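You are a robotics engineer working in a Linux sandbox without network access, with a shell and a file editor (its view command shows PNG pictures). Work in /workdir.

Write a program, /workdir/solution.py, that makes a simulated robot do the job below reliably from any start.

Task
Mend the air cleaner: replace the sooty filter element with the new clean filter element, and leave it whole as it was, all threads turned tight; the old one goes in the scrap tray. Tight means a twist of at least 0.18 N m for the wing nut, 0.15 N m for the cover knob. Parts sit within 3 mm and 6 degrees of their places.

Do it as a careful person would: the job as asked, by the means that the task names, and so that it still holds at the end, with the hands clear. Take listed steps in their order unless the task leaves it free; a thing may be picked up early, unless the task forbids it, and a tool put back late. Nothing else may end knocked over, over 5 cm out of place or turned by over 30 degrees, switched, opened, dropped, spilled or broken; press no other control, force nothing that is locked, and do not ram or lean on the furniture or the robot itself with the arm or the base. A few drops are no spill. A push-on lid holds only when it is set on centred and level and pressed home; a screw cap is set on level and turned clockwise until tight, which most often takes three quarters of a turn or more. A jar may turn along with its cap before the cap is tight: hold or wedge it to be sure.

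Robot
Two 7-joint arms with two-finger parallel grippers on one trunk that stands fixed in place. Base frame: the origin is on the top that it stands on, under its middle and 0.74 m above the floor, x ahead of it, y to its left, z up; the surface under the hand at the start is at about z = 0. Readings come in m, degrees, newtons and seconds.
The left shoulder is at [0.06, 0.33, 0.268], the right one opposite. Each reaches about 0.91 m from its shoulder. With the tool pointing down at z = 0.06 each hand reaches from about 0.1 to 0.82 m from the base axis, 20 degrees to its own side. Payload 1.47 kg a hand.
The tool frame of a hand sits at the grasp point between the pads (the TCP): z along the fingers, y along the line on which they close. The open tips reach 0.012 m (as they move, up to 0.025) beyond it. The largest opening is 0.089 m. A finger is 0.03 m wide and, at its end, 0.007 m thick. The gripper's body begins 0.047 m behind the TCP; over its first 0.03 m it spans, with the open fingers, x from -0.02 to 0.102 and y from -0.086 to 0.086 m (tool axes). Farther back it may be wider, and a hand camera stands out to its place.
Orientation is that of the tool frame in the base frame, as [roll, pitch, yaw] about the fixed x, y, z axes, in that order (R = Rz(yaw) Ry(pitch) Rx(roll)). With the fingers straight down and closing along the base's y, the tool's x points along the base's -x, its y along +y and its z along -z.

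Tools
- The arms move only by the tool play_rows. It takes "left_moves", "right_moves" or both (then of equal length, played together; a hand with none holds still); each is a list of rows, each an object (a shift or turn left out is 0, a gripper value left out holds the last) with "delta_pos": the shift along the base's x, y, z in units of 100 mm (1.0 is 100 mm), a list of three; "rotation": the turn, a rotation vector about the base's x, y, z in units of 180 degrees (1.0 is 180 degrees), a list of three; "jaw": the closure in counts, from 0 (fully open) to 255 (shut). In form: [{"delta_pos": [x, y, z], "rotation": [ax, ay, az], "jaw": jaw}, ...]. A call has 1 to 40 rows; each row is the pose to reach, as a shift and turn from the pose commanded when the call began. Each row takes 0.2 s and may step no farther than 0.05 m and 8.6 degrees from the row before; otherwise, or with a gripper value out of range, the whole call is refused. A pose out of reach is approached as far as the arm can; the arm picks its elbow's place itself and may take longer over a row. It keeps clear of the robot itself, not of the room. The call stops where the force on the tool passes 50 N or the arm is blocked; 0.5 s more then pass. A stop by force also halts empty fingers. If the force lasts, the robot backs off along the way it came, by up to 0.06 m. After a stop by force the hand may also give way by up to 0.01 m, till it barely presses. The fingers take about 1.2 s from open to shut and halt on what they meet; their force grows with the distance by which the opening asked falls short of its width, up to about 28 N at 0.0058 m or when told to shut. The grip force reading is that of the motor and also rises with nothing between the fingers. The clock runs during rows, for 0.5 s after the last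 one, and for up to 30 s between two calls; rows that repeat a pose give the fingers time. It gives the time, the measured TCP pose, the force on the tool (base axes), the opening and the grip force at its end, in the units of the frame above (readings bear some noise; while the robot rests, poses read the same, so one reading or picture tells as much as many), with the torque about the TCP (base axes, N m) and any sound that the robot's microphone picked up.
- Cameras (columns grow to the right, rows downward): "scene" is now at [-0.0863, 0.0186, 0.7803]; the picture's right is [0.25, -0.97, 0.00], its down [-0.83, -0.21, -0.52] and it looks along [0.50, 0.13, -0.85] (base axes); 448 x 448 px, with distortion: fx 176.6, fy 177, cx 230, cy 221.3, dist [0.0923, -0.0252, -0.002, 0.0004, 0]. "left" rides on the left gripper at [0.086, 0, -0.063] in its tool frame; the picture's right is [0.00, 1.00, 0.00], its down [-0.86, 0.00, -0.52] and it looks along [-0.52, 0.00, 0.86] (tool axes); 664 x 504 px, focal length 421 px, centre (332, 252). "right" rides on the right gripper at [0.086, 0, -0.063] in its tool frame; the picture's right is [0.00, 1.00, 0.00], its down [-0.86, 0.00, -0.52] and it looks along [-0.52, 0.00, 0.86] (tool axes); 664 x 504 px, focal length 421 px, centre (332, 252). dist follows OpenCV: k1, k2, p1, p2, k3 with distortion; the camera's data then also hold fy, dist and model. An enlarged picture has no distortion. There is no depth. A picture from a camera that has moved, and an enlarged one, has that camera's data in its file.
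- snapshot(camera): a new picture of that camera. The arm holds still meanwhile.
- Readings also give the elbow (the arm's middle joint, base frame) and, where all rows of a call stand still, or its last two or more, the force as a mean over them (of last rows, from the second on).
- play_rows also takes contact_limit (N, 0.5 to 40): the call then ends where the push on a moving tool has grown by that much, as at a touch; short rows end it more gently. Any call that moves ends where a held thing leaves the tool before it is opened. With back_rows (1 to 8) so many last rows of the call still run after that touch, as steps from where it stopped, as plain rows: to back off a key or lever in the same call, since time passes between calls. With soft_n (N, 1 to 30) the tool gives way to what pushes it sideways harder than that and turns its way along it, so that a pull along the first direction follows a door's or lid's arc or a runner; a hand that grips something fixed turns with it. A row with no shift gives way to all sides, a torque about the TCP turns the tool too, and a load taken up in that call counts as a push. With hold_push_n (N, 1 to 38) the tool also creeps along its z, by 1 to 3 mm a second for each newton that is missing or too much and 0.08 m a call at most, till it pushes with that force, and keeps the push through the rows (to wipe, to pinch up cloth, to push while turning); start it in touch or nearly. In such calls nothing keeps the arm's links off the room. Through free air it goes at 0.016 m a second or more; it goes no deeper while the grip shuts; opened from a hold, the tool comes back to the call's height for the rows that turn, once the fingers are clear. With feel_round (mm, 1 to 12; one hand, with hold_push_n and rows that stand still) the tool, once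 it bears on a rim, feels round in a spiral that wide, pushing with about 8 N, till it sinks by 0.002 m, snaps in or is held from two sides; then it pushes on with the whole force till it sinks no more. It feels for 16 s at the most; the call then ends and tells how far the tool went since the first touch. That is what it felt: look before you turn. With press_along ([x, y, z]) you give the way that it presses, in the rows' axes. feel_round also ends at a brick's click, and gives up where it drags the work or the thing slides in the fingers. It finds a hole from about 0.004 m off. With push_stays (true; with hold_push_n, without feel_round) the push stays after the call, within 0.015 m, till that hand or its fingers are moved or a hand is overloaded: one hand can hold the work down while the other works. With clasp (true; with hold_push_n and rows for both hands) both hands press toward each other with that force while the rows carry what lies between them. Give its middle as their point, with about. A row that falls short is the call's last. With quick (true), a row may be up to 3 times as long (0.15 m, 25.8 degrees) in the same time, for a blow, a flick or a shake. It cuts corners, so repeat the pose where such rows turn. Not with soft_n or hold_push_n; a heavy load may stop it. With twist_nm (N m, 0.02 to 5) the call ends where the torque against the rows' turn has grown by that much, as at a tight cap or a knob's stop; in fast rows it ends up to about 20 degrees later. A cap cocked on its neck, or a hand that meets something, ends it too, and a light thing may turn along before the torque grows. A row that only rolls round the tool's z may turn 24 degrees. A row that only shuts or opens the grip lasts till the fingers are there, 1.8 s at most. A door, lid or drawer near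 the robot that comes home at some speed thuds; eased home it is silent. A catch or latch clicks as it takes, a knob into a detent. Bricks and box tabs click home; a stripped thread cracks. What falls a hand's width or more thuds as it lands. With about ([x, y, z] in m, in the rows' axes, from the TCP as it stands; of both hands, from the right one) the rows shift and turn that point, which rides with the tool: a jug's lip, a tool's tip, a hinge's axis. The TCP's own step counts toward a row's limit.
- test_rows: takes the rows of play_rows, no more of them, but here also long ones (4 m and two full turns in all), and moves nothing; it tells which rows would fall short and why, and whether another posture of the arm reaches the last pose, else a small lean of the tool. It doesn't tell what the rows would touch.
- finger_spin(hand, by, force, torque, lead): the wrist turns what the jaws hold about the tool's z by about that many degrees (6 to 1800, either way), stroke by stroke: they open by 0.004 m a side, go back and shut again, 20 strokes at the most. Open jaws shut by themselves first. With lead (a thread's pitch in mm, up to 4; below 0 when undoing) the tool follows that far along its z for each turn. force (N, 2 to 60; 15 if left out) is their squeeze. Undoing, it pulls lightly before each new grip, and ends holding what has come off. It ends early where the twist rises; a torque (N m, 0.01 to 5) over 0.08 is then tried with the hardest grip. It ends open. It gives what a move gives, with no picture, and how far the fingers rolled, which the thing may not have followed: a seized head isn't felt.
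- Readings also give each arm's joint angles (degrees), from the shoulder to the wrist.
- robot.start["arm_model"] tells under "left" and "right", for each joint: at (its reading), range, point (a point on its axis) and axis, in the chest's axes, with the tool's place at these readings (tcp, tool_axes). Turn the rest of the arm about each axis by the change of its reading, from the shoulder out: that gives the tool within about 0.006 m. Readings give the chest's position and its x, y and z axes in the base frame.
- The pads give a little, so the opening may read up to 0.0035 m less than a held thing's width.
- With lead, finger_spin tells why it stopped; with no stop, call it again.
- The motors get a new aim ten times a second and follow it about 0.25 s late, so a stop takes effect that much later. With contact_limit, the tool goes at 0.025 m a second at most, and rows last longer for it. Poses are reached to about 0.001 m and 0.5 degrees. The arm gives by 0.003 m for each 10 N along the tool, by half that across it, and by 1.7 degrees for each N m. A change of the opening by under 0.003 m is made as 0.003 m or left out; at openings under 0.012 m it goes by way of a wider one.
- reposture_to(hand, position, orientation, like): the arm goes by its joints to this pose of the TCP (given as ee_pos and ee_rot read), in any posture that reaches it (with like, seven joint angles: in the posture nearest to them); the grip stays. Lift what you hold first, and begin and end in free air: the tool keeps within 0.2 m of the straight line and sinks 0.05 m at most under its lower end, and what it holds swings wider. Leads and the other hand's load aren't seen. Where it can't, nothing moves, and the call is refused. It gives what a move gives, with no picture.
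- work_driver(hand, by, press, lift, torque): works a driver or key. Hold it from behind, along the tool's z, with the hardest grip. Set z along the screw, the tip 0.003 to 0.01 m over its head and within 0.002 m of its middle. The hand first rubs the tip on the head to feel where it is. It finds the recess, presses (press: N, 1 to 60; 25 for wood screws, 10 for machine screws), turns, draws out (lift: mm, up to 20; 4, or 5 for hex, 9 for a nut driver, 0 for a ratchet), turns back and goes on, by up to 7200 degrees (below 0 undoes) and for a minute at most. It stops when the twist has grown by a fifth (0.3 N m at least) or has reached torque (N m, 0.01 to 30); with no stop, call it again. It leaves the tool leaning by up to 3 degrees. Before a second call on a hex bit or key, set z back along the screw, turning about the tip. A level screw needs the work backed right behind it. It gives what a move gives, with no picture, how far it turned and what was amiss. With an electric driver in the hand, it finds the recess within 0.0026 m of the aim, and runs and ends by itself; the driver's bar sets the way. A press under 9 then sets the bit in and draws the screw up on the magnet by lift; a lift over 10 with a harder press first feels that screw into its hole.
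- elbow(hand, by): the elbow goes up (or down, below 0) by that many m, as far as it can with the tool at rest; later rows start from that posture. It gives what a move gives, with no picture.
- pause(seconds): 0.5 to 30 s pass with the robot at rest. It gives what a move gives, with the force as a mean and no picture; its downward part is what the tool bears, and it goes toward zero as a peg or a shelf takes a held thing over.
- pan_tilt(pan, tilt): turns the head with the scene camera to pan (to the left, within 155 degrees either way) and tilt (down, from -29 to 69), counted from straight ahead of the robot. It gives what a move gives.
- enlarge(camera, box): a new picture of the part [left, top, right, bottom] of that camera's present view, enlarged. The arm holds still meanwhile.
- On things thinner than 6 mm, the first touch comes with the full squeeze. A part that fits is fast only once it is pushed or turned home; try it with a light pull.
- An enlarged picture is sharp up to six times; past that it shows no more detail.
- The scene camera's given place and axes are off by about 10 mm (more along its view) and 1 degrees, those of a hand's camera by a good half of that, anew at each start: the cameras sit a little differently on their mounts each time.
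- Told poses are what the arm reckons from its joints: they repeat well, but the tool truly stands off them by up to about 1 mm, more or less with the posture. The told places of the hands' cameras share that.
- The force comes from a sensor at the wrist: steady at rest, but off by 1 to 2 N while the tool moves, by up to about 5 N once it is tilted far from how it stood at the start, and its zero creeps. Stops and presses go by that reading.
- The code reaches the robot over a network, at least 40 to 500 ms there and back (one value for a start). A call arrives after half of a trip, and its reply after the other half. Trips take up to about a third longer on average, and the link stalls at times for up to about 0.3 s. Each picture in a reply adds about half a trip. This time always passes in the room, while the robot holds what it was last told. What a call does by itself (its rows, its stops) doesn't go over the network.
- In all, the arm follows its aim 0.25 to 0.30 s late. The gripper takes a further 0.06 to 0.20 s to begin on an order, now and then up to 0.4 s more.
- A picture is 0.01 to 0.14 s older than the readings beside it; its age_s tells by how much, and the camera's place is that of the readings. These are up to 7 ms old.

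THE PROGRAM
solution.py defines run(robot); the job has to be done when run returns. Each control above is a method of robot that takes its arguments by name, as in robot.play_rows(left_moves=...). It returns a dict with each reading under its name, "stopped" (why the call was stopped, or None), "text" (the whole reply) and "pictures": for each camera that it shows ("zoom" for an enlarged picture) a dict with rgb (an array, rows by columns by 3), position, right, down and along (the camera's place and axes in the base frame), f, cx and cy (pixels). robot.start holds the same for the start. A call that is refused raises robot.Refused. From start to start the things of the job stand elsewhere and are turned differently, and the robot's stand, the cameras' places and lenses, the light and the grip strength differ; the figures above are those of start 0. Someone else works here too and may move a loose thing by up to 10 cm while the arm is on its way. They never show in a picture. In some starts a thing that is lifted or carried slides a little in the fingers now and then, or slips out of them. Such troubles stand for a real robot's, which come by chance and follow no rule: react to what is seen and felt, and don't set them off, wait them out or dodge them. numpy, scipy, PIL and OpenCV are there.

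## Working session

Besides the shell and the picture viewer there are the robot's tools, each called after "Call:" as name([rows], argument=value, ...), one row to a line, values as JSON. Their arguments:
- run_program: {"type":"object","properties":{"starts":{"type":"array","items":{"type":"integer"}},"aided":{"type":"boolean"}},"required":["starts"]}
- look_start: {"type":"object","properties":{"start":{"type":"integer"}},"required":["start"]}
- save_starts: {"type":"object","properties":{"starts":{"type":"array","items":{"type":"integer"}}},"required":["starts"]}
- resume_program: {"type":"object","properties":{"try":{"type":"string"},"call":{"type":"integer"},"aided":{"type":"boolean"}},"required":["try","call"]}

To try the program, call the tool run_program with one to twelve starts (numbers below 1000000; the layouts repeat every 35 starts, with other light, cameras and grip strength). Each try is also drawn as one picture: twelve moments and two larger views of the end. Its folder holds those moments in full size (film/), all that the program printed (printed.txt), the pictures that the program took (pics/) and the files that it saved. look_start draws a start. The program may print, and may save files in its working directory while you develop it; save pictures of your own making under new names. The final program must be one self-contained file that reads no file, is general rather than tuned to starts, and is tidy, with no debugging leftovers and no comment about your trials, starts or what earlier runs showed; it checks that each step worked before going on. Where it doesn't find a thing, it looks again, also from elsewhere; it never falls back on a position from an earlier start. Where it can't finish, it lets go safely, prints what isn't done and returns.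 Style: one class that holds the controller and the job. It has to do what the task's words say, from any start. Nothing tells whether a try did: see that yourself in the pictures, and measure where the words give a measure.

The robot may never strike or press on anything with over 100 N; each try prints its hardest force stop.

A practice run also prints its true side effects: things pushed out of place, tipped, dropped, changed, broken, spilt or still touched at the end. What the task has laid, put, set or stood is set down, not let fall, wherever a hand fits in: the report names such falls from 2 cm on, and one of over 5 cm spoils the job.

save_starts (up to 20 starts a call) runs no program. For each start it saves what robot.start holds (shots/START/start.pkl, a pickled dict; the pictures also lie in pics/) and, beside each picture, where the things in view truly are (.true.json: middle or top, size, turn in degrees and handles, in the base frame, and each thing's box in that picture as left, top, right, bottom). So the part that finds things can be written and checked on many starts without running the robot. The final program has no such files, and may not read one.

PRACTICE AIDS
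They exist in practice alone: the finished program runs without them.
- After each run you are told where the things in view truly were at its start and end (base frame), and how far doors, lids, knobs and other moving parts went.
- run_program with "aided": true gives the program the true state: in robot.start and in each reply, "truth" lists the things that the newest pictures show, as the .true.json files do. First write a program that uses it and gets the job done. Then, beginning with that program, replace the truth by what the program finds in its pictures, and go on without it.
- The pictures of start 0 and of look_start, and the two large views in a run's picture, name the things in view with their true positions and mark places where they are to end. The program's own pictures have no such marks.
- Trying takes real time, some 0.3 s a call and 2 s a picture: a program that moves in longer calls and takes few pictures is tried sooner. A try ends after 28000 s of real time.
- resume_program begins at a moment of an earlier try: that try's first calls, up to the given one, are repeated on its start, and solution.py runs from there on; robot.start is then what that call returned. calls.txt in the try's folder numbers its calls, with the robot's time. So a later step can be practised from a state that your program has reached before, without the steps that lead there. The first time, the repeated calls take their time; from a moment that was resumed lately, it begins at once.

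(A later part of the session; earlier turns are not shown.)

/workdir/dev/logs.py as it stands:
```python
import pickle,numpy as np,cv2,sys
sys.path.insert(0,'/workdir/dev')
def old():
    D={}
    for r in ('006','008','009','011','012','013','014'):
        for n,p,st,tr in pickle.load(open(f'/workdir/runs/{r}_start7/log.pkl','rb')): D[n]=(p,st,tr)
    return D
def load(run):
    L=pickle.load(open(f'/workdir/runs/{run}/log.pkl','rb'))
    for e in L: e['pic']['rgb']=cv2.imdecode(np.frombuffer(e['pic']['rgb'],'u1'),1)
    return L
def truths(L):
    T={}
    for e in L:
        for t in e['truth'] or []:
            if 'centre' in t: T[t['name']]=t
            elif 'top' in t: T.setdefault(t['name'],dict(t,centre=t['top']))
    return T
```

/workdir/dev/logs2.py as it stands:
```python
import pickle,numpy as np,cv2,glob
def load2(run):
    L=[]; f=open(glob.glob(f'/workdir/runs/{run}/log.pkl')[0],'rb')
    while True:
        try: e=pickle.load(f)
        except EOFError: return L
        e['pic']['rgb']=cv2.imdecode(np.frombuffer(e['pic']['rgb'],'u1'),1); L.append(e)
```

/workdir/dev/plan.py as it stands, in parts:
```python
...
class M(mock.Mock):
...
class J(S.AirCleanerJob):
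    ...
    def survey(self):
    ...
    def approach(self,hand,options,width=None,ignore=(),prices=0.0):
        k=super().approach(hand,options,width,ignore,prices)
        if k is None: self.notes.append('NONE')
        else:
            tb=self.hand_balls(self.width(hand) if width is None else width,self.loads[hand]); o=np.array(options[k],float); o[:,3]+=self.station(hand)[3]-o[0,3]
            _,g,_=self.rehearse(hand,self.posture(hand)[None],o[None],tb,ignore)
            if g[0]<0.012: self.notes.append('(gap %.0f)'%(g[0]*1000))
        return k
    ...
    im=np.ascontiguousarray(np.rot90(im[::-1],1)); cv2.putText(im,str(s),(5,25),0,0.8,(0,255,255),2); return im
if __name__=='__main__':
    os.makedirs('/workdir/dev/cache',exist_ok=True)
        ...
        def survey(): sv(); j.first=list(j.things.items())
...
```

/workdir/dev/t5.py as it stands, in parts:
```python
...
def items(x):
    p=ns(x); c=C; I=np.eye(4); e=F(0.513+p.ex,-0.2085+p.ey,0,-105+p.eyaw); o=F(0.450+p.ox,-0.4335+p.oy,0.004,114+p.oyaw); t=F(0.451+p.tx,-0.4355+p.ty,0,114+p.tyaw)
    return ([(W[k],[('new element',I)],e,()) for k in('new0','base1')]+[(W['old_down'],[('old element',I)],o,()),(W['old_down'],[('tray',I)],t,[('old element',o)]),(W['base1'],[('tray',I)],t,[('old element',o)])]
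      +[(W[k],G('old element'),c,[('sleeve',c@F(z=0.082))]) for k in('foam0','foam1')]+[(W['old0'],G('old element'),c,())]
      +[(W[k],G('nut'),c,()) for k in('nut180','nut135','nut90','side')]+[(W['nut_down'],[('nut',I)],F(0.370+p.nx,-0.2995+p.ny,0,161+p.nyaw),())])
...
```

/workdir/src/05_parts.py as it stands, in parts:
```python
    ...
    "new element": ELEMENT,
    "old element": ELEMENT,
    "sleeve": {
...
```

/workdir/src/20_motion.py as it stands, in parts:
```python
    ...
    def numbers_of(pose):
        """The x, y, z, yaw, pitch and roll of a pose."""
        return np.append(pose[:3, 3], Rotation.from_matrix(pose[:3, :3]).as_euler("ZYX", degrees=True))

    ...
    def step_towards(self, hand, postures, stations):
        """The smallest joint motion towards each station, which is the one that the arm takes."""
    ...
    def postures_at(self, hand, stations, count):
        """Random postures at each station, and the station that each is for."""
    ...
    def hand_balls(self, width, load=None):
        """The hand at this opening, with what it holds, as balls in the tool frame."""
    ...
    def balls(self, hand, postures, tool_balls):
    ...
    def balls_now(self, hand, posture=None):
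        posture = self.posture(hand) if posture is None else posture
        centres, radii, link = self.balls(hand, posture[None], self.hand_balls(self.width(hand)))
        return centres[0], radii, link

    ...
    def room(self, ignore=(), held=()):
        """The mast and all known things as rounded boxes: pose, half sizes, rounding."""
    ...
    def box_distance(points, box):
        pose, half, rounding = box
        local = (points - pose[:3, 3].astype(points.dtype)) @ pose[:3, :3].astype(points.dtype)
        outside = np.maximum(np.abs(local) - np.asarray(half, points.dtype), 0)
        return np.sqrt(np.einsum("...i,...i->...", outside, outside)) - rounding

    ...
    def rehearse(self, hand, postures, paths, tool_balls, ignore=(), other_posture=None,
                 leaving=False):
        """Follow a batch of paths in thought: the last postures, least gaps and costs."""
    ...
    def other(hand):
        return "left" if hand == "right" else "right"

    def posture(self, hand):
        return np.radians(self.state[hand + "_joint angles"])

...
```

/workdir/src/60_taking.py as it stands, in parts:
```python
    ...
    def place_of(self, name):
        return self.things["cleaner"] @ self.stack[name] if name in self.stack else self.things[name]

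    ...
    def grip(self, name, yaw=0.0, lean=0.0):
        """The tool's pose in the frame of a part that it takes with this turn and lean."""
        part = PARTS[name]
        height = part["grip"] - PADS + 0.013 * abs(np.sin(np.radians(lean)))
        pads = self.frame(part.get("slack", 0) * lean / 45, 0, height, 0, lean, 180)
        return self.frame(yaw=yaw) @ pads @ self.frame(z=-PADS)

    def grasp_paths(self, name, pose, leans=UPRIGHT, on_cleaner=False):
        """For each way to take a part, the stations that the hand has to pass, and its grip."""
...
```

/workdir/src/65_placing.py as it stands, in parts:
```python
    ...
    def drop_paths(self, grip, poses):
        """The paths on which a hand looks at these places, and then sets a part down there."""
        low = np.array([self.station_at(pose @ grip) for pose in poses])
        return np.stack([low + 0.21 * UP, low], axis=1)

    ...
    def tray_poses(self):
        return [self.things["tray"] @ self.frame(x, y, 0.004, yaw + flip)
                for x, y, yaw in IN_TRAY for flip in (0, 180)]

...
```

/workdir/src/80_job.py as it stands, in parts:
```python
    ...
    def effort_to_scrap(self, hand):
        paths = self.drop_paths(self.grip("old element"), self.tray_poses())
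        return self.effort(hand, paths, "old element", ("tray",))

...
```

```bash
cd /workdir/dev; cat > t17.py <<'EOF'
from plan import *
def why(j,hand,path,tb,ignore,n=200):
    """best gap for one option and what limits it"""
    path=np.array(path,float); P,_=j.postures_at(hand,path[:1],n)
    if not len(P): return None
    _,g,c=j.rehearse(hand,P,np.repeat(path[None],len(P),0),tb,ignore); k=g.argmax(); q=P[k][None]; worst=(9,)
    for a,b in zip(path,path[1:]):
        for s in np.linspace(a,b,8):
            for _ in range(3): q,e=j.step_towards(hand,q,s[None])
            c,rad,link=j.balls(hand,q,tb); c=c[0]; NA=len(j.arms[hand]['link'])
            lo,hi=j.arms[hand]['range'].T; gl=np.minimum(q[0]-lo,hi-q[0])*[0.1,0.1,0.1,0.2,0.1,0.1,0.1]-0.002
            cand=[(gl.min(),'joint%d'%(gl.argmin()+1))]
            for i,bx in enumerate(j.room(ignore)):
                d=j.box_distance(c,bx)-rad; d[link<2]=9; cand.append((d.min(),'box%d@%s ball%d'%(i,bx[0][:3,3].round(2),d.argmin()-NA)))
            G=np.linalg.norm(c[:,None]-c[None],axis=2)-rad[:,None]-rad; G[link<5]=9; G[:,link>3]=9; a_,b_=np.unravel_index(G.argmin(),G.shape); cand.append((G.min(),'own %d-%d'%(a_-NA,b_)))
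            c2,r2,l2=j.balls_now(j.other(hand)); G=np.linalg.norm(c[:,None]-c2[None],axis=2)-rad[:,None]-r2; G[link<2]=9; a_,b_=np.unravel_index(G.argmin(),G.shape); cand.append((G.min(),'other %d-%d'%(a_-NA,b_)))
            m=min(cand)
            if m[0]<worst[0]: worst=(m[0],m[1],s[2].round(2),np.degrees(q[0]).round().astype(int))
    return 'gap %.0f'%(g[k]*1000),'%.0f'%(worst[0]*1000),*worst[1:]
def job(s):
    r=M(s); j=J(r); j.s=s; j.notes=[]; j.placed=[]; j.span=0; j.survey(); return j
if __name__=='__main__':
    j=job(11); print({k:j.numbers_of(v)[:4] for k,v in j.things.items()})
    for h in S.SIDE:
        print(h,j.effort_to_scrap(h),np.degrees(j.posture(h)).round())
        tb=j.hand_balls(0.04,('old element',np.linalg.inv(j.grip('old element'))))
        for p in j.drop_paths(j.grip('old element'),j.tray_poses()): print('  ',p[1],*(why(j,h,p,tb,('tray',)) or ()))
    j=job(14); print({k:j.numbers_of(v)[:4] for k,v in j.things.items()})
    for h in S.SIDE:
        paths,grips=j.grasp_paths('cover',j.place_of('cover'),(0,),True)
        for p,g in zip(paths,grips):
            print(h,p[0],*(why(j,h,p,j.hand_balls(0.075),('cleaner',)) or ()),'|',*(why(j,h,p,j.hand_balls(0.053,('cover',np.linalg.inv(g))),('cleaner',)) or ())[:3])
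EOF
OMP_NUM_THREADS=1 python3 t17.py | cut -c1-220
```

```text
{'cleaner': array([  0.15,   0.07,   0.  , -90.  ]), 'leaflet': array([   0.404,   -0.024,    0.   , -100.   ]), 'tray': array([ 0.205,  0.364,  0.   , 90.   ]), 'new element': array([ 0.049,  0.2  ,  0.   , 31.   ])}
left inf [-148.   19.  118.   84.  -17.  104.   27.]
   [ 0.205  0.364  0.06  90.     0.   ] gap -17 -17 joint4 0.06 [  23 -109  -77  185  -75  107  118]
   [  0.205   0.364   0.06  -90.      0.   ] gap -19 -19 joint4 0.06 [  21 -104  -74  186  -73  102  -63]
   [  0.205   0.364   0.06  115.      0.   ] gap -18 -18 joint4 0.06 [  22 -107  -76  186  -74  106  143]
   [  0.205   0.364   0.06  -65.      0.   ] gap -20 -20 joint4 0.06 [  20 -100  -72  186  -71   98  -39]
   [ 0.205  0.364  0.06  65.     0.   ] gap -18 -17 joint4 0.06 [  23 -108  -77  185  -75  107   93]
   [   0.205    0.364    0.06  -115.       0.   ] gap -18 -18 joint4 0.06 [  22 -107  -76  186  -74  106  -87]
   [  0.205   0.364   0.06  140.      0.   ] gap -21 -21 joint4 0.06 [ 18 -96 -69 186 -68  93 164]
   [  0.205   0.364   0.06  -40.      0.   ] gap -18 -17 joint4 0.06 [  23 -108  -77  185  -75  107  -12]
   [ 0.205  0.364  0.06  40.     0.   ] gap -18 -18 joint4 0.06 [  22 -105  -75  186  -73  103   67]
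   [   0.205    0.364    0.06  -140.       0.   ] gap -17 -17 joint4 0.06 [  23 -110  -78  185  -76  109 -111]
   [ 0.189  0.382  0.06  90.     0.   ] gap -27 -26 joint4 0.06 [   8 -111  -76  188  -73  109  106]
   [  0.189   0.382   0.06  -90.      0.   ] gap -26 -26 joint4 0.06 [   8 -111  -76  188  -74  109  -74]
   [ 0.221  0.382  0.06  90.     0.   ] gap -1 -1 joint4 0.06 [  28 -105  -78  181  -78  105  119]
   [  0.221   0.382   0.06  -90.      0.   ] gap -1 -1 joint4 0.06 [  28 -103  -77  181  -77  103  -61]
   [ 0.189  0.346  0.06  90.     0.   ] gap -36 -36 joint4 0.06 [  15 -113  -75  191  -71  110  116]
   [  0.189   0.346   0.06  -90.      0.   ] gap -36 -36 joint4 0.06 [  15 -114  -75  191  -71  110  -64]
   [ 0.221  0.346  0.06  90.     0.   ] gap -8 -8 joint4 0.06 [  36 -101  -75  183  -75  100  128]
   [  0.221   0.346   0.06  -90.      0.   ] gap -8 -8 joint4 0.06 [  35 -100  -75  183  -74   99  -52]
right inf [-145.   21.  117.   84.  -19.  104.   -6.]
   [ 0.205  0.364  0.06  90.     0.   ]
   [  0.205   0.364   0.06  -90.      0.   ]
   [  0.205   0.364   0.06  115.      0.   ]
   [  0.205   0.364   0.06  -65.      0.   ]
   [ 0.205  0.364  0.06  65.     0.   ]
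   [   0.205    0.364    0.06  -115.       0.   ]
   [  0.205   0.364   0.06  140.      0.   ]
   [  0.205   0.364   0.06  -40.      0.   ]
   [ 0.205  0.364  0.06  40.     0.   ]
   [   0.205    0.364    0.06  -140.       0.   ]
   [ 0.189  0.382  0.06  90.     0.   ]
   [  0.189   0.382   0.06  -90.      0.   ]
   [ 0.221  0.382  0.06  90.     0.   ]
   [  0.221   0.382   0.06  -90.      0.   ]
   [ 0.189  0.346  0.06  90.     0.   ]
   [  0.189   0.346   0.06  -90.      0.   ]
   [ 0.221  0.346  0.06  90.     0.   ]
   [  0.221   0.346   0.06  -90.      0.   ]
{'cleaner': array([   0.085,    0.085,    0.   , -135.   ]), 'leaflet': array([   0.252,   -0.104,    0.   , -120.   ]), 'tray': array([ 0.416,  0.298,  0.   , 24.   ]), 'new element': array([  0.229,   0.226,   0.   , 1
left [   0.085    0.085    0.304 -135.       0.   ] gap 24 24 box2@[-0.09  0.    0.4 ] ball4 0.17 [-33  74 128 159 -49  87  -5] | gap -5 -5 box1@[-0.03  0.    0.1 ] ball17
left [  0.085   0.085   0.304 -90.      0.   ] gap 41 60 box1@[-0.03  0.    0.1 ] ball9 0.17 [128 -57 -40 161 -35  72  25] | gap -5 -5 box1@[-0.03  0.    0.1 ] ball17
left [  0.085   0.085   0.304 -45.      0.   ] gap 41 46 box2@[-0.09  0.    0.4 ] ball7 0.17 [ 41 -57  40 161  34  72   8] | gap -5 -5 box1@[-0.03  0.    0.1 ] ball17
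left [0.085 0.085 0.304 0.    0.   ] gap 41 47 box1@[-0.03  0.    0.1 ] ball10 0.17 [ 40 -57  41 161  35  72  53] | gap -5 -5 box1@[-0.03  0.    0.1 ] ball17
left [ 0.085  0.085  0.304 45.     0.   ] gap 41 55 own -9-10 0.17 [ 40 -57  40 161  35  72  98] | gap -5 -5 box1@[-0.03  0.    0.1 ] ball17
left [ 0.085  0.085  0.304 90.     0.   ] gap 41 42 joint3 0.3 [-146   58 -150  141   25   93  142] | gap -5 -5 box1@[-0.03  0.    0.1 ] ball17
left [  0.085   0.085   0.304 135.      0.   ] gap 41 46 box2@[-0.09  0.    0.4 ] ball11 0.17 [ 128  -57  -40  161  -35   72 -110] | gap -5 -5 box1@[-0.03  0.    0.1 ] ball17
left [  0.085   0.085   0.304 180.      0.   ] gap 41 47 box1@[-0.03  0.    0.1 ] ball13 0.17 [128 -57 -41 161 -35  72 -65] | gap -5 -5 box1@[-0.03  0.    0.1 ] ball17
right [   0.085    0.085    0.304 -135.       0.   ] gap 24 24 box2@[-0.09  0.    0.4 ] ball4 0.17 [ 159  -18  -70  133  -21   55 -122] | gap -5 -5 box1@[-0.03  0.    0.1 ] ball17
right [  0.085   0.085   0.304 -90.      0.   ] gap 42 43 box2@[-0.09  0.    0.4 ] ball-9 0.17 [  0 -39  77 131  42  66 144] | gap -5 -5 box1@[-0.03  0.    0.1 ] ball17
right [  0.085   0.085   0.304 -45.      0.   ] gap 42 42 box2@[-0.09  0.    0.4 ] ball-9 0.17 [  0 -39  77 131  43  66  99] | gap -5 -5 box1@[-0.03  0.    0.1 ] ball17
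right [0.085 0.085 0.304 0.    0.   ] gap 42 46 box2@[-0.09  0.    0.4 ] ball-9 0.17 [  1 -37  77 131  41  65  55] | gap -5 -5 box1@[-0.03  0.    0.1 ] ball17
right [ 0.085  0.085  0.304 45.     0.   ] gap 41 53 box4@[ 0.23 -0.09  0.13] ball-22 0.17 [  2 -34  77 131  37  63  13] | gap -5 -5 box1@[-0.03  0.    0.1 ] ball17
right [ 0.085  0.085  0.304 90.     0.   ] gap 42 46 box2@[-0.09  0.    0.4 ] ball-9 0.17 [  1 -38  77 131  41  65 -35] | gap -5 -5 box1@[-0.03  0.    0.1 ] ball17
right [  0.085   0.085   0.304 135.      0.   ] gap 41 46 box2@[-0.09  0.    0.4 ] ball11 0.17 [  2 -34  77 131  38  63 -78] | gap -5 -5 box1@[-0.03  0.    0.1 ] ball17
right [  0.085   0.085   0.304 180.      0.   ] gap 41 47 box1@[-0.03  0.    0.1 ] ball13 0.17 [   2  -33   77  131   37   63 -122] | gap -5 -5 box1@[-0.03  0.    0.1 ] ball17
```

```bash
cd /workdir; ls; ls dev src; wc -l src/*; cat src/00_head.py src/05_parts.py src/10_init.py
```

```text
dev
mont.py
pics
runs
shots
solution.py
src
start0
tab.py
dev:
build.sh
cache
cam0.py
d_full.py
d_log.py
d_mem.py
d_survey.py
d_sv.py
d_t.py
d_x.py
diag.py
diag2.py
diag3.py
eff.py
ev0.py
evl.py
evs.py
kin0.py
lay.py
lib0.py
logs.py
logs2.py
mk.sh
mkres.py
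mock.py
ov.py
ov2.py
plan.py
sheet.py
show.py
shp.py
t1.py
t10.py
t11.py
t12.py
t13.py
t14.py
t15.py
t16.py
t17.py
t2.py
t3.py
t4.py
t5.py
t6.py
t7.py
t8.py
t9.py
tab2.py
truth.pkl
truth0.pkl

src:
00_head.py
05_parts.py
10_init.py
20_motion.py
30_vision.py
35_edges.py
40_survey.py
60_taking.py
65_placing.py
70_fitting.py
80_job.py
   51 src/00_head.py
  132 src/05_parts.py
   24 src/10_init.py
  434 src/20_motion.py
  171 src/30_vision.py
  154 src/35_edges.py
  185 src/40_survey.py
  169 src/60_taking.py
   97 src/65_placing.py
  123 src/70_fitting.py
   65 src/80_job.py
 1605 total
"""Mend the air cleaner: take it apart, swap the filter element and build it up again.

Lengths are in metres and angles in degrees, joint angles in radians. A "station" is a pose of a
hand that points down: x, y, z, yaw and its lean about the line on which the jaws close.
"""
import itertools
import re
from collections import Counter

import cv2
import numpy as np
from scipy.optimize import least_squares
from scipy.spatial.transform import Rotation

SIDE = {"left": 1, "right": -1}
OPEN = 0.0888
SAFE_Z = 0.37
AMPLE = 0.025
SCANT = 0.002

# The right arm with its forearm folded down, as rows of balls: link, first and last centre as
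# seen from the shoulder, radius, count. The left arm is its mirror image.
ARM_BALLS = (
    (0, (0, 0, -0.19), (0, 0, -0.11), 0.063, 3),
    (0, (0, 0, -0.235), (0, 0, -0.235), 0.075, 1),
    (0, (-0.065, 0, -0.235), (-0.065, 0, -0.235), 0.04, 1),
    (1, (0, 0, -0.07), (0, -0.01, 0), 0.064, 3),
    (2, (0, 0.08, -0.005), (0, 0.08, 0.095), 0.061, 3),
    (2, (0, 0.035, 0.12), (0, 0, 0.16), 0.052, 2),
    (3, (0, 0, 0.22), (0.0525, 0, 0.293), 0.054, 3),
    (4, (0.0525, -0.07, 0.293), (0.125, -0.065, 0.205), 0.05, 3),
    (4, (0.13, -0.02, 0.19), (0.13, 0, 0.14), 0.048, 2),
    (5, (0.13, 0, 0.09), (0.13, -0.06, 0.015), 0.04, 3),
    (5, (0.13, -0.055, -0.0495), (0.13, -0.055, -0.0495), 0.044, 1),
    (6, (0.13, 0.005, -0.0495), (0.206, 0, -0.04), 0.046, 3),
    (6, (0.206, 0, -0.085), (0.206, 0, -0.125), 0.043, 2),
)
# The gripper's body and camera in the tool frame: centre and radius.
HAND_BALLS = (
    (0, 0.025, -0.075, 0.032), (0, -0.025, -0.075, 0.032), (0, 0.02, -0.12, 0.039),
    (0, -0.02, -0.12, 0.039), (0.094, 0, -0.08, 0.021), (0.06, 0, -0.11, 0.015),
    (-0.038, 0, -0.1, 0.025),
)
# The camera mast as rounded boxes: centre, half sizes, rounding, lean about y.
MAST = (
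    ((0, 0, 0.03), (0, 0, 0.03), 0.055, 0), ((-0.03, 0, 0.095), (0.09, 0.028, 0.01), 0.005, 0),
    ((-0.088, 0, 0.395), (0, 0, 0.31), 0.024, -14.7), ((-0.15, 0, 0.81), (0, 0, 0.02), 0.1, 0),
)
# The joint angles that are preferred, and the price per radian of straying from each.
WORKING = np.radians([0, -10, 0, 115, 0, 70, 0]), np.array([0, 0, 0.5, 0, 0.5, 0, 0.25])
RESTING = np.radians([-135, 14, 100, 85, 0, 100, 0]), np.array([6, 12, 0, 0, 0, 0, 0.25])

# What the things look like, each in a frame under its middle with x along its length.
#   size:    length, breadth and height
#   boxes:   rounded boxes that the arms keep clear of, where the size alone is too coarse
#   solids:  bodies lofted through level oval rings (height, half length, half breadth,
#            squareness); some have a hole, six lobes, ragged edges or a pose of their own
#   colours: ovals on which a colour is expected: colour, height, half length, half breadth,
#            squareness and optionally a shift along y
#   score:   how well the colours have to match
#   period:  the turn after which it looks the same
# and how the loose ones are handled.
#   seat:    height of its foot on the cleaner
#   grip:    height of the grasp point over its foot
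#   span:    its breadth between the jaws, which go from "opening" to "closed" (or shut)
#   yaws:    the turns of the hand, against the part's own, with which it can be taken
#   slack:   how far off its middle it may be taken
#   play:    how far it can turn between the shut jaws
#   twist:   the torque, in N m, to which its thread is tightened
ELEMENT = {
    "size": (0.1, 0.052, 0.048),
    "solids": ({"rings": ((0, 0.0497, 0.0262, 2.7), (0.002, 0.0497, 0.0262, 2.7))},
               {"rings": ((0.005, 0.042, 0.018, 2.7), (0.04, 0.042, 0.018, 2.7)), "ragged": True},
               {"rings": ((0.0439, 0.0437, 0.0202, 2.7), (0.0486, 0.0424, 0.0187, 2.7)),
                "hole": (0.0299, 0.0109, 2.7)}),
    "colours": (("dark", 0.047, 0.04, 0.016, 2.7), ("dark", 0.004, 0.045, 0.021, 2.7),
                ("around", 0.0, 0.06, 0.036, 2.7), ("around", 0.047, 0.054, 0.03, 2.7)),
    "score": 0.44, "period": 180,
    "seat": 0.078, "grip": 0.056, "span": 0.04, "opening": 0.058, "yaws": (0, 180), "slack": 0.024}
WING = ((-0.0018, 0.0078, 0.0046, 3), (0.0018, 0.0078, 0.0046, 3))
PARTS = {
    "cleaner": {
        "size": (0.17, 0.11, 0.187),
        "boxes": (((0, 0, 0.003), (0.085, 0.055, 0.003), 0.0, 0),
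                  ((0, 0, 0.04), (0.05, 0.025, 0.033), 0.015, 0),
                  ((0, 0, 0.12), (0, 0, 0.052), 0.006, 0)),
        "solids": ({"rings": ((0.0055, 0.0847, 0.0548, 60),)},
                   *({"rings": ((0.0092, 0.0042, 0.0042, 2),), "at": (x, y)}
                     for x in (0.0727, -0.0727) for y in (0.0428, -0.0428)),
                   {"rings": ((0.0764, 0.0639, 0.04, 2.7),)},
                   {"rings": ((0.0846, 0.0639, 0.04, 2.7),), "hole": (0.062, 0.0381, 2.7)},
                   {"rings": ((0.078, 0.0289, 0.0104, 2.7), (0.0847, 0.0265, 0.0082, 2.7))}),
        "colours": (("red", 0.09, 0.052, 0.028, 2.7), ("red", 0.125, 0.052, 0.028, 2.7),
                    ("red", 0.16, 0.022, 0.022, 2), ("base", 0.005, 0.077, 0.048, 9),
                    ("around", 0.0, 0.098, 0.068, 9)),
        "score": 0.3, "period": 180},
    "leaflet": {
        "size": (0.42, 0.193, 0.265),
        "boxes": (((0, -0.025, 0.132), (0.21, 0.001, 0.15), 0.008, -28),
                  ((0, 0, 0), (0.21, 0.097, 0.003), 0.005, 0),
                  ((0, 0.02, 0.07), (0.13, 0.05, 0.07), 0.005, 0)),
        "solids": ({"rings": ((0, 0.21, 0.15, 60),), "at": (0, -0.025, 0.1325, 0, 0, 62)},),
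        "colours": (("paper", 0.002, 0.195, 0.085, 9), ("paper", 0.09, 0.195, 0.001, 9, -0.048),
                    ("paper", 0.18, 0.195, 0.001, 9, 0.0), ("paper", 0.25, 0.195, 0.001, 9, 0.038),
                    ("around", 0.0, 0.235, 0.12, 9)),
        "score": 0.42, "period": 360},
    "tray": {
        "size": (0.16, 0.12, 0.026),
        "solids": ({"rings": ((0.002, 0.08, 0.06, 60), (0.026, 0.08, 0.06, 60))},),
        "colours": (("pale", 0.004, 0.06, 0.04, 9), ("pale", 0.02, 0.068, 0.048, 9),
                    ("pale", 0.01, 0.03, 0.02, 2), ("around", 0.0, 0.093, 0.073, 9),
                    ("around", 0.026, 0.093, 0.073, 9)),
        "score": 0.55, "period": 180},
    "new element": ELEMENT,
    "old element": ELEMENT,
    "sleeve": {
        "size": (0.104, 0.056, 0.041),
        "solids": ({"rings": ((0, 0.052, 0.028, 2.7), (0.041, 0.052, 0.028, 2.7)),
                    "hole": (0.0446, 0.0207, 2.7)},),
        "colours": (("green", 0.04, 0.048, 0.024, 2.7), ("green", 0.01, 0.048, 0.024, 2.7),
                    ("around", 0.0, 0.064, 0.04, 2.7), ("around", 0.04, 0.062, 0.038, 2.7)),
        "score": 0.45, "period": 180, "closed": 0.051,
        "seat": 0.082, "grip": 0.049, "span": 0.056, "opening": 0.075, "yaws": (0, 180)},
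    "plate": {
        "size": (0.1, 0.052, 0.013),
        "solids": ({"rings": ((0.0037, 0.05, 0.026, 2.7),)},
                   {"rings": ((0.0037, 0.012, 0.012, 2), (0.013, 0.012, 0.012, 2))}),
        "colours": (("pale", 0.004, 0.044, 0.021, 2.7), ("dark", 0.01, 0.008, 0.008, 2),
                    ("around", 0.0, 0.06, 0.036, 2.7)),
        "score": 0.45, "period": 180,
        "seat": 0.126, "grip": 0.0305, "span": 0.024, "opening": 0.04, "yaws": range(0, 360, 45)},
    "nut": {
        "size": (0.04, 0.017, 0.02),
        "solids": ({"rings": ((0, 0.0083, 0.0083, 2), (0.0122, 0.007, 0.007, 2)),
                    "hole": (0.0042, 0.0042, 2)},
                   {"rings": WING, "at": (0.0132, 0, 0.0118, 0, -50, 90)},
                   {"rings": WING, "at": (-0.0132, 0, 0.0118, 180, -50, 90)}),
        "colours": (("steel", 0.012, 0.0056, 0.0056, 2), ("steel", 0.014, 0.016, 0.0005, 2),
                    ("around", 0.0, 0.028, 0.02, 2)),
        "score": 0.4, "period": 180, "twist": 0.27, "play": 25,
        "seat": 0.139, "grip": 0.028, "span": 0.016, "opening": 0.05, "yaws": (0, 180)},
    "cover": {
        "size": (0.12, 0.072, 0.089),
        "boxes": (((0, 0, 0.03), (0.042, 0.018, 0.015), 0.02, 0),
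                  ((0, 0, 0.06), (0.012, 0.012, 0.016), 0.015, 0)),
        "solids": ({"rings": ((0, 0.0596, 0.0357, 2.7), (0.0532, 0.0596, 0.0357, 2.7),
                              (0.0663, 0.0271, 0.0271, 2), (0.086, 0.0262, 0.0262, 2),
                              (0.089, 0.0246, 0.0246, 2))},),
        "colours": (("red", 0.012, 0.052, 0.028, 2.7), ("red", 0.047, 0.052, 0.028, 2.7),
                    ("red", 0.082, 0.022, 0.022, 2), ("around", 0.0, 0.072, 0.048, 2.7)),
        "score": 0.45, "period": 180,
        "seat": 0.078, "grip": 0.092, "span": 0.053, "opening": 0.075, "yaws": range(0, 360, 45)},
    "knob": {
        "size": (0.034, 0.031, 0.02),
        "solids": ({"rings": ((0.0077, 0.016, 0.016, 2), (0.0179, 0.016, 0.016, 2),
                              (0.0201, 0.0141, 0.0141, 2)), "lobes": 0.065},),
        "colours": (("dark", 0.018, 0.012, 0.012, 2), ("dark", 0.01, 0.012, 0.012, 2),
                    ("around", 0.014, 0.025, 0.025, 2)),
        "score": 0.45, "period": 60, "twist": 0.24,
        "seat": 0.167, "grip": 0.0275, "span": 0.0305, "opening": 0.046, "yaws": range(0, 360, 60)},
}
# Stations of the left hand for resting, standing by and surveying; the right hand's mirror them.
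RESTS = ((0.34, 0.64, 0.46, 25, 0), (0.34, 0.64, 0.46, 60, 0))
STANDBY = ((0.38, 0.4, 0.46, 10, 0), (0.45, 0.25, 0.46, -10, 0), (0.3, 0.55, 0.46, 40, 0))
OUTLOOKS = (((0.52, 0.14, 0.48, 10, 0), (0.17, 0.0, 0.48, 90, 0)),
            ((0.25, 0.14, 0.48, 0, 0), (0.05, 0.62, 0.46, 90, 0)),
            ((0.4, 0.3, 0.48, 90, 0), (0.35, 0.2, 0.48, -90, 0)))
UPRIGHT = (0,)
LEANS = (0, 22, -22, 45, -45)
UP = np.array([0, 0, 1, 0, 0])
HALF_TURN = np.array([0, 0, 0, 180, 0])
PADS = 0.018
DETOUR = 7
# Places for the old element in the tray: x, y and yaw.
IN_TRAY = (*((0, 0, yaw) for yaw in (0, 25, -25, 50, -50)),
           *((x, y, 0) for x in (0.018, -0.018) for y in (0.016, -0.016)))
WORK_AREA = (-0.5, -0.8, 0.8, 0.8)
CELL = 0.01
CLEAR_Z = 0.212
LEAD = 0.0008
AS_FOUND = ("old element", "sleeve", "plate", "nut", "cover", "knob")
AS_LEFT = ("new element", *AS_FOUND[1:])
SURE = 0.4


class AirCleanerJob:
    """Controller for both arms, and the job that it does with them."""

    def __init__(self, robot):
        self.robot = robot
        self.state = dict(robot.start)
        self.random = np.random.default_rng(0)
        self.aim = {hand: self.tool(hand) for hand in SIDE}
        self.arms = {}                      # kinematic model of each arm
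        self.lenses = {}                    # where each camera is told to sit on its hand
        self.mounts = {}                    # how it truly sits, as seen from there
        self.wood = {}                      # the table's colour in each camera
        self.shapes = {}                    # edges and solids of the parts
        self.bare = None                    # map of the bare table
        self.things = {}                    # poses of what stands on the table
        self.stack = {name: self.frame(z=PARTS[name]["seat"]) for name in AS_FOUND}
        self.loads = dict.fromkeys(SIDE)    # what each hand holds: name and pose in the tool frame
        self.grasps = {}                    # the turn of the hand with which a part came off
        self.rests = {}                     # the posture in which each arm last rested
        for hand in SIDE:
            self.build_arm(hand)
```

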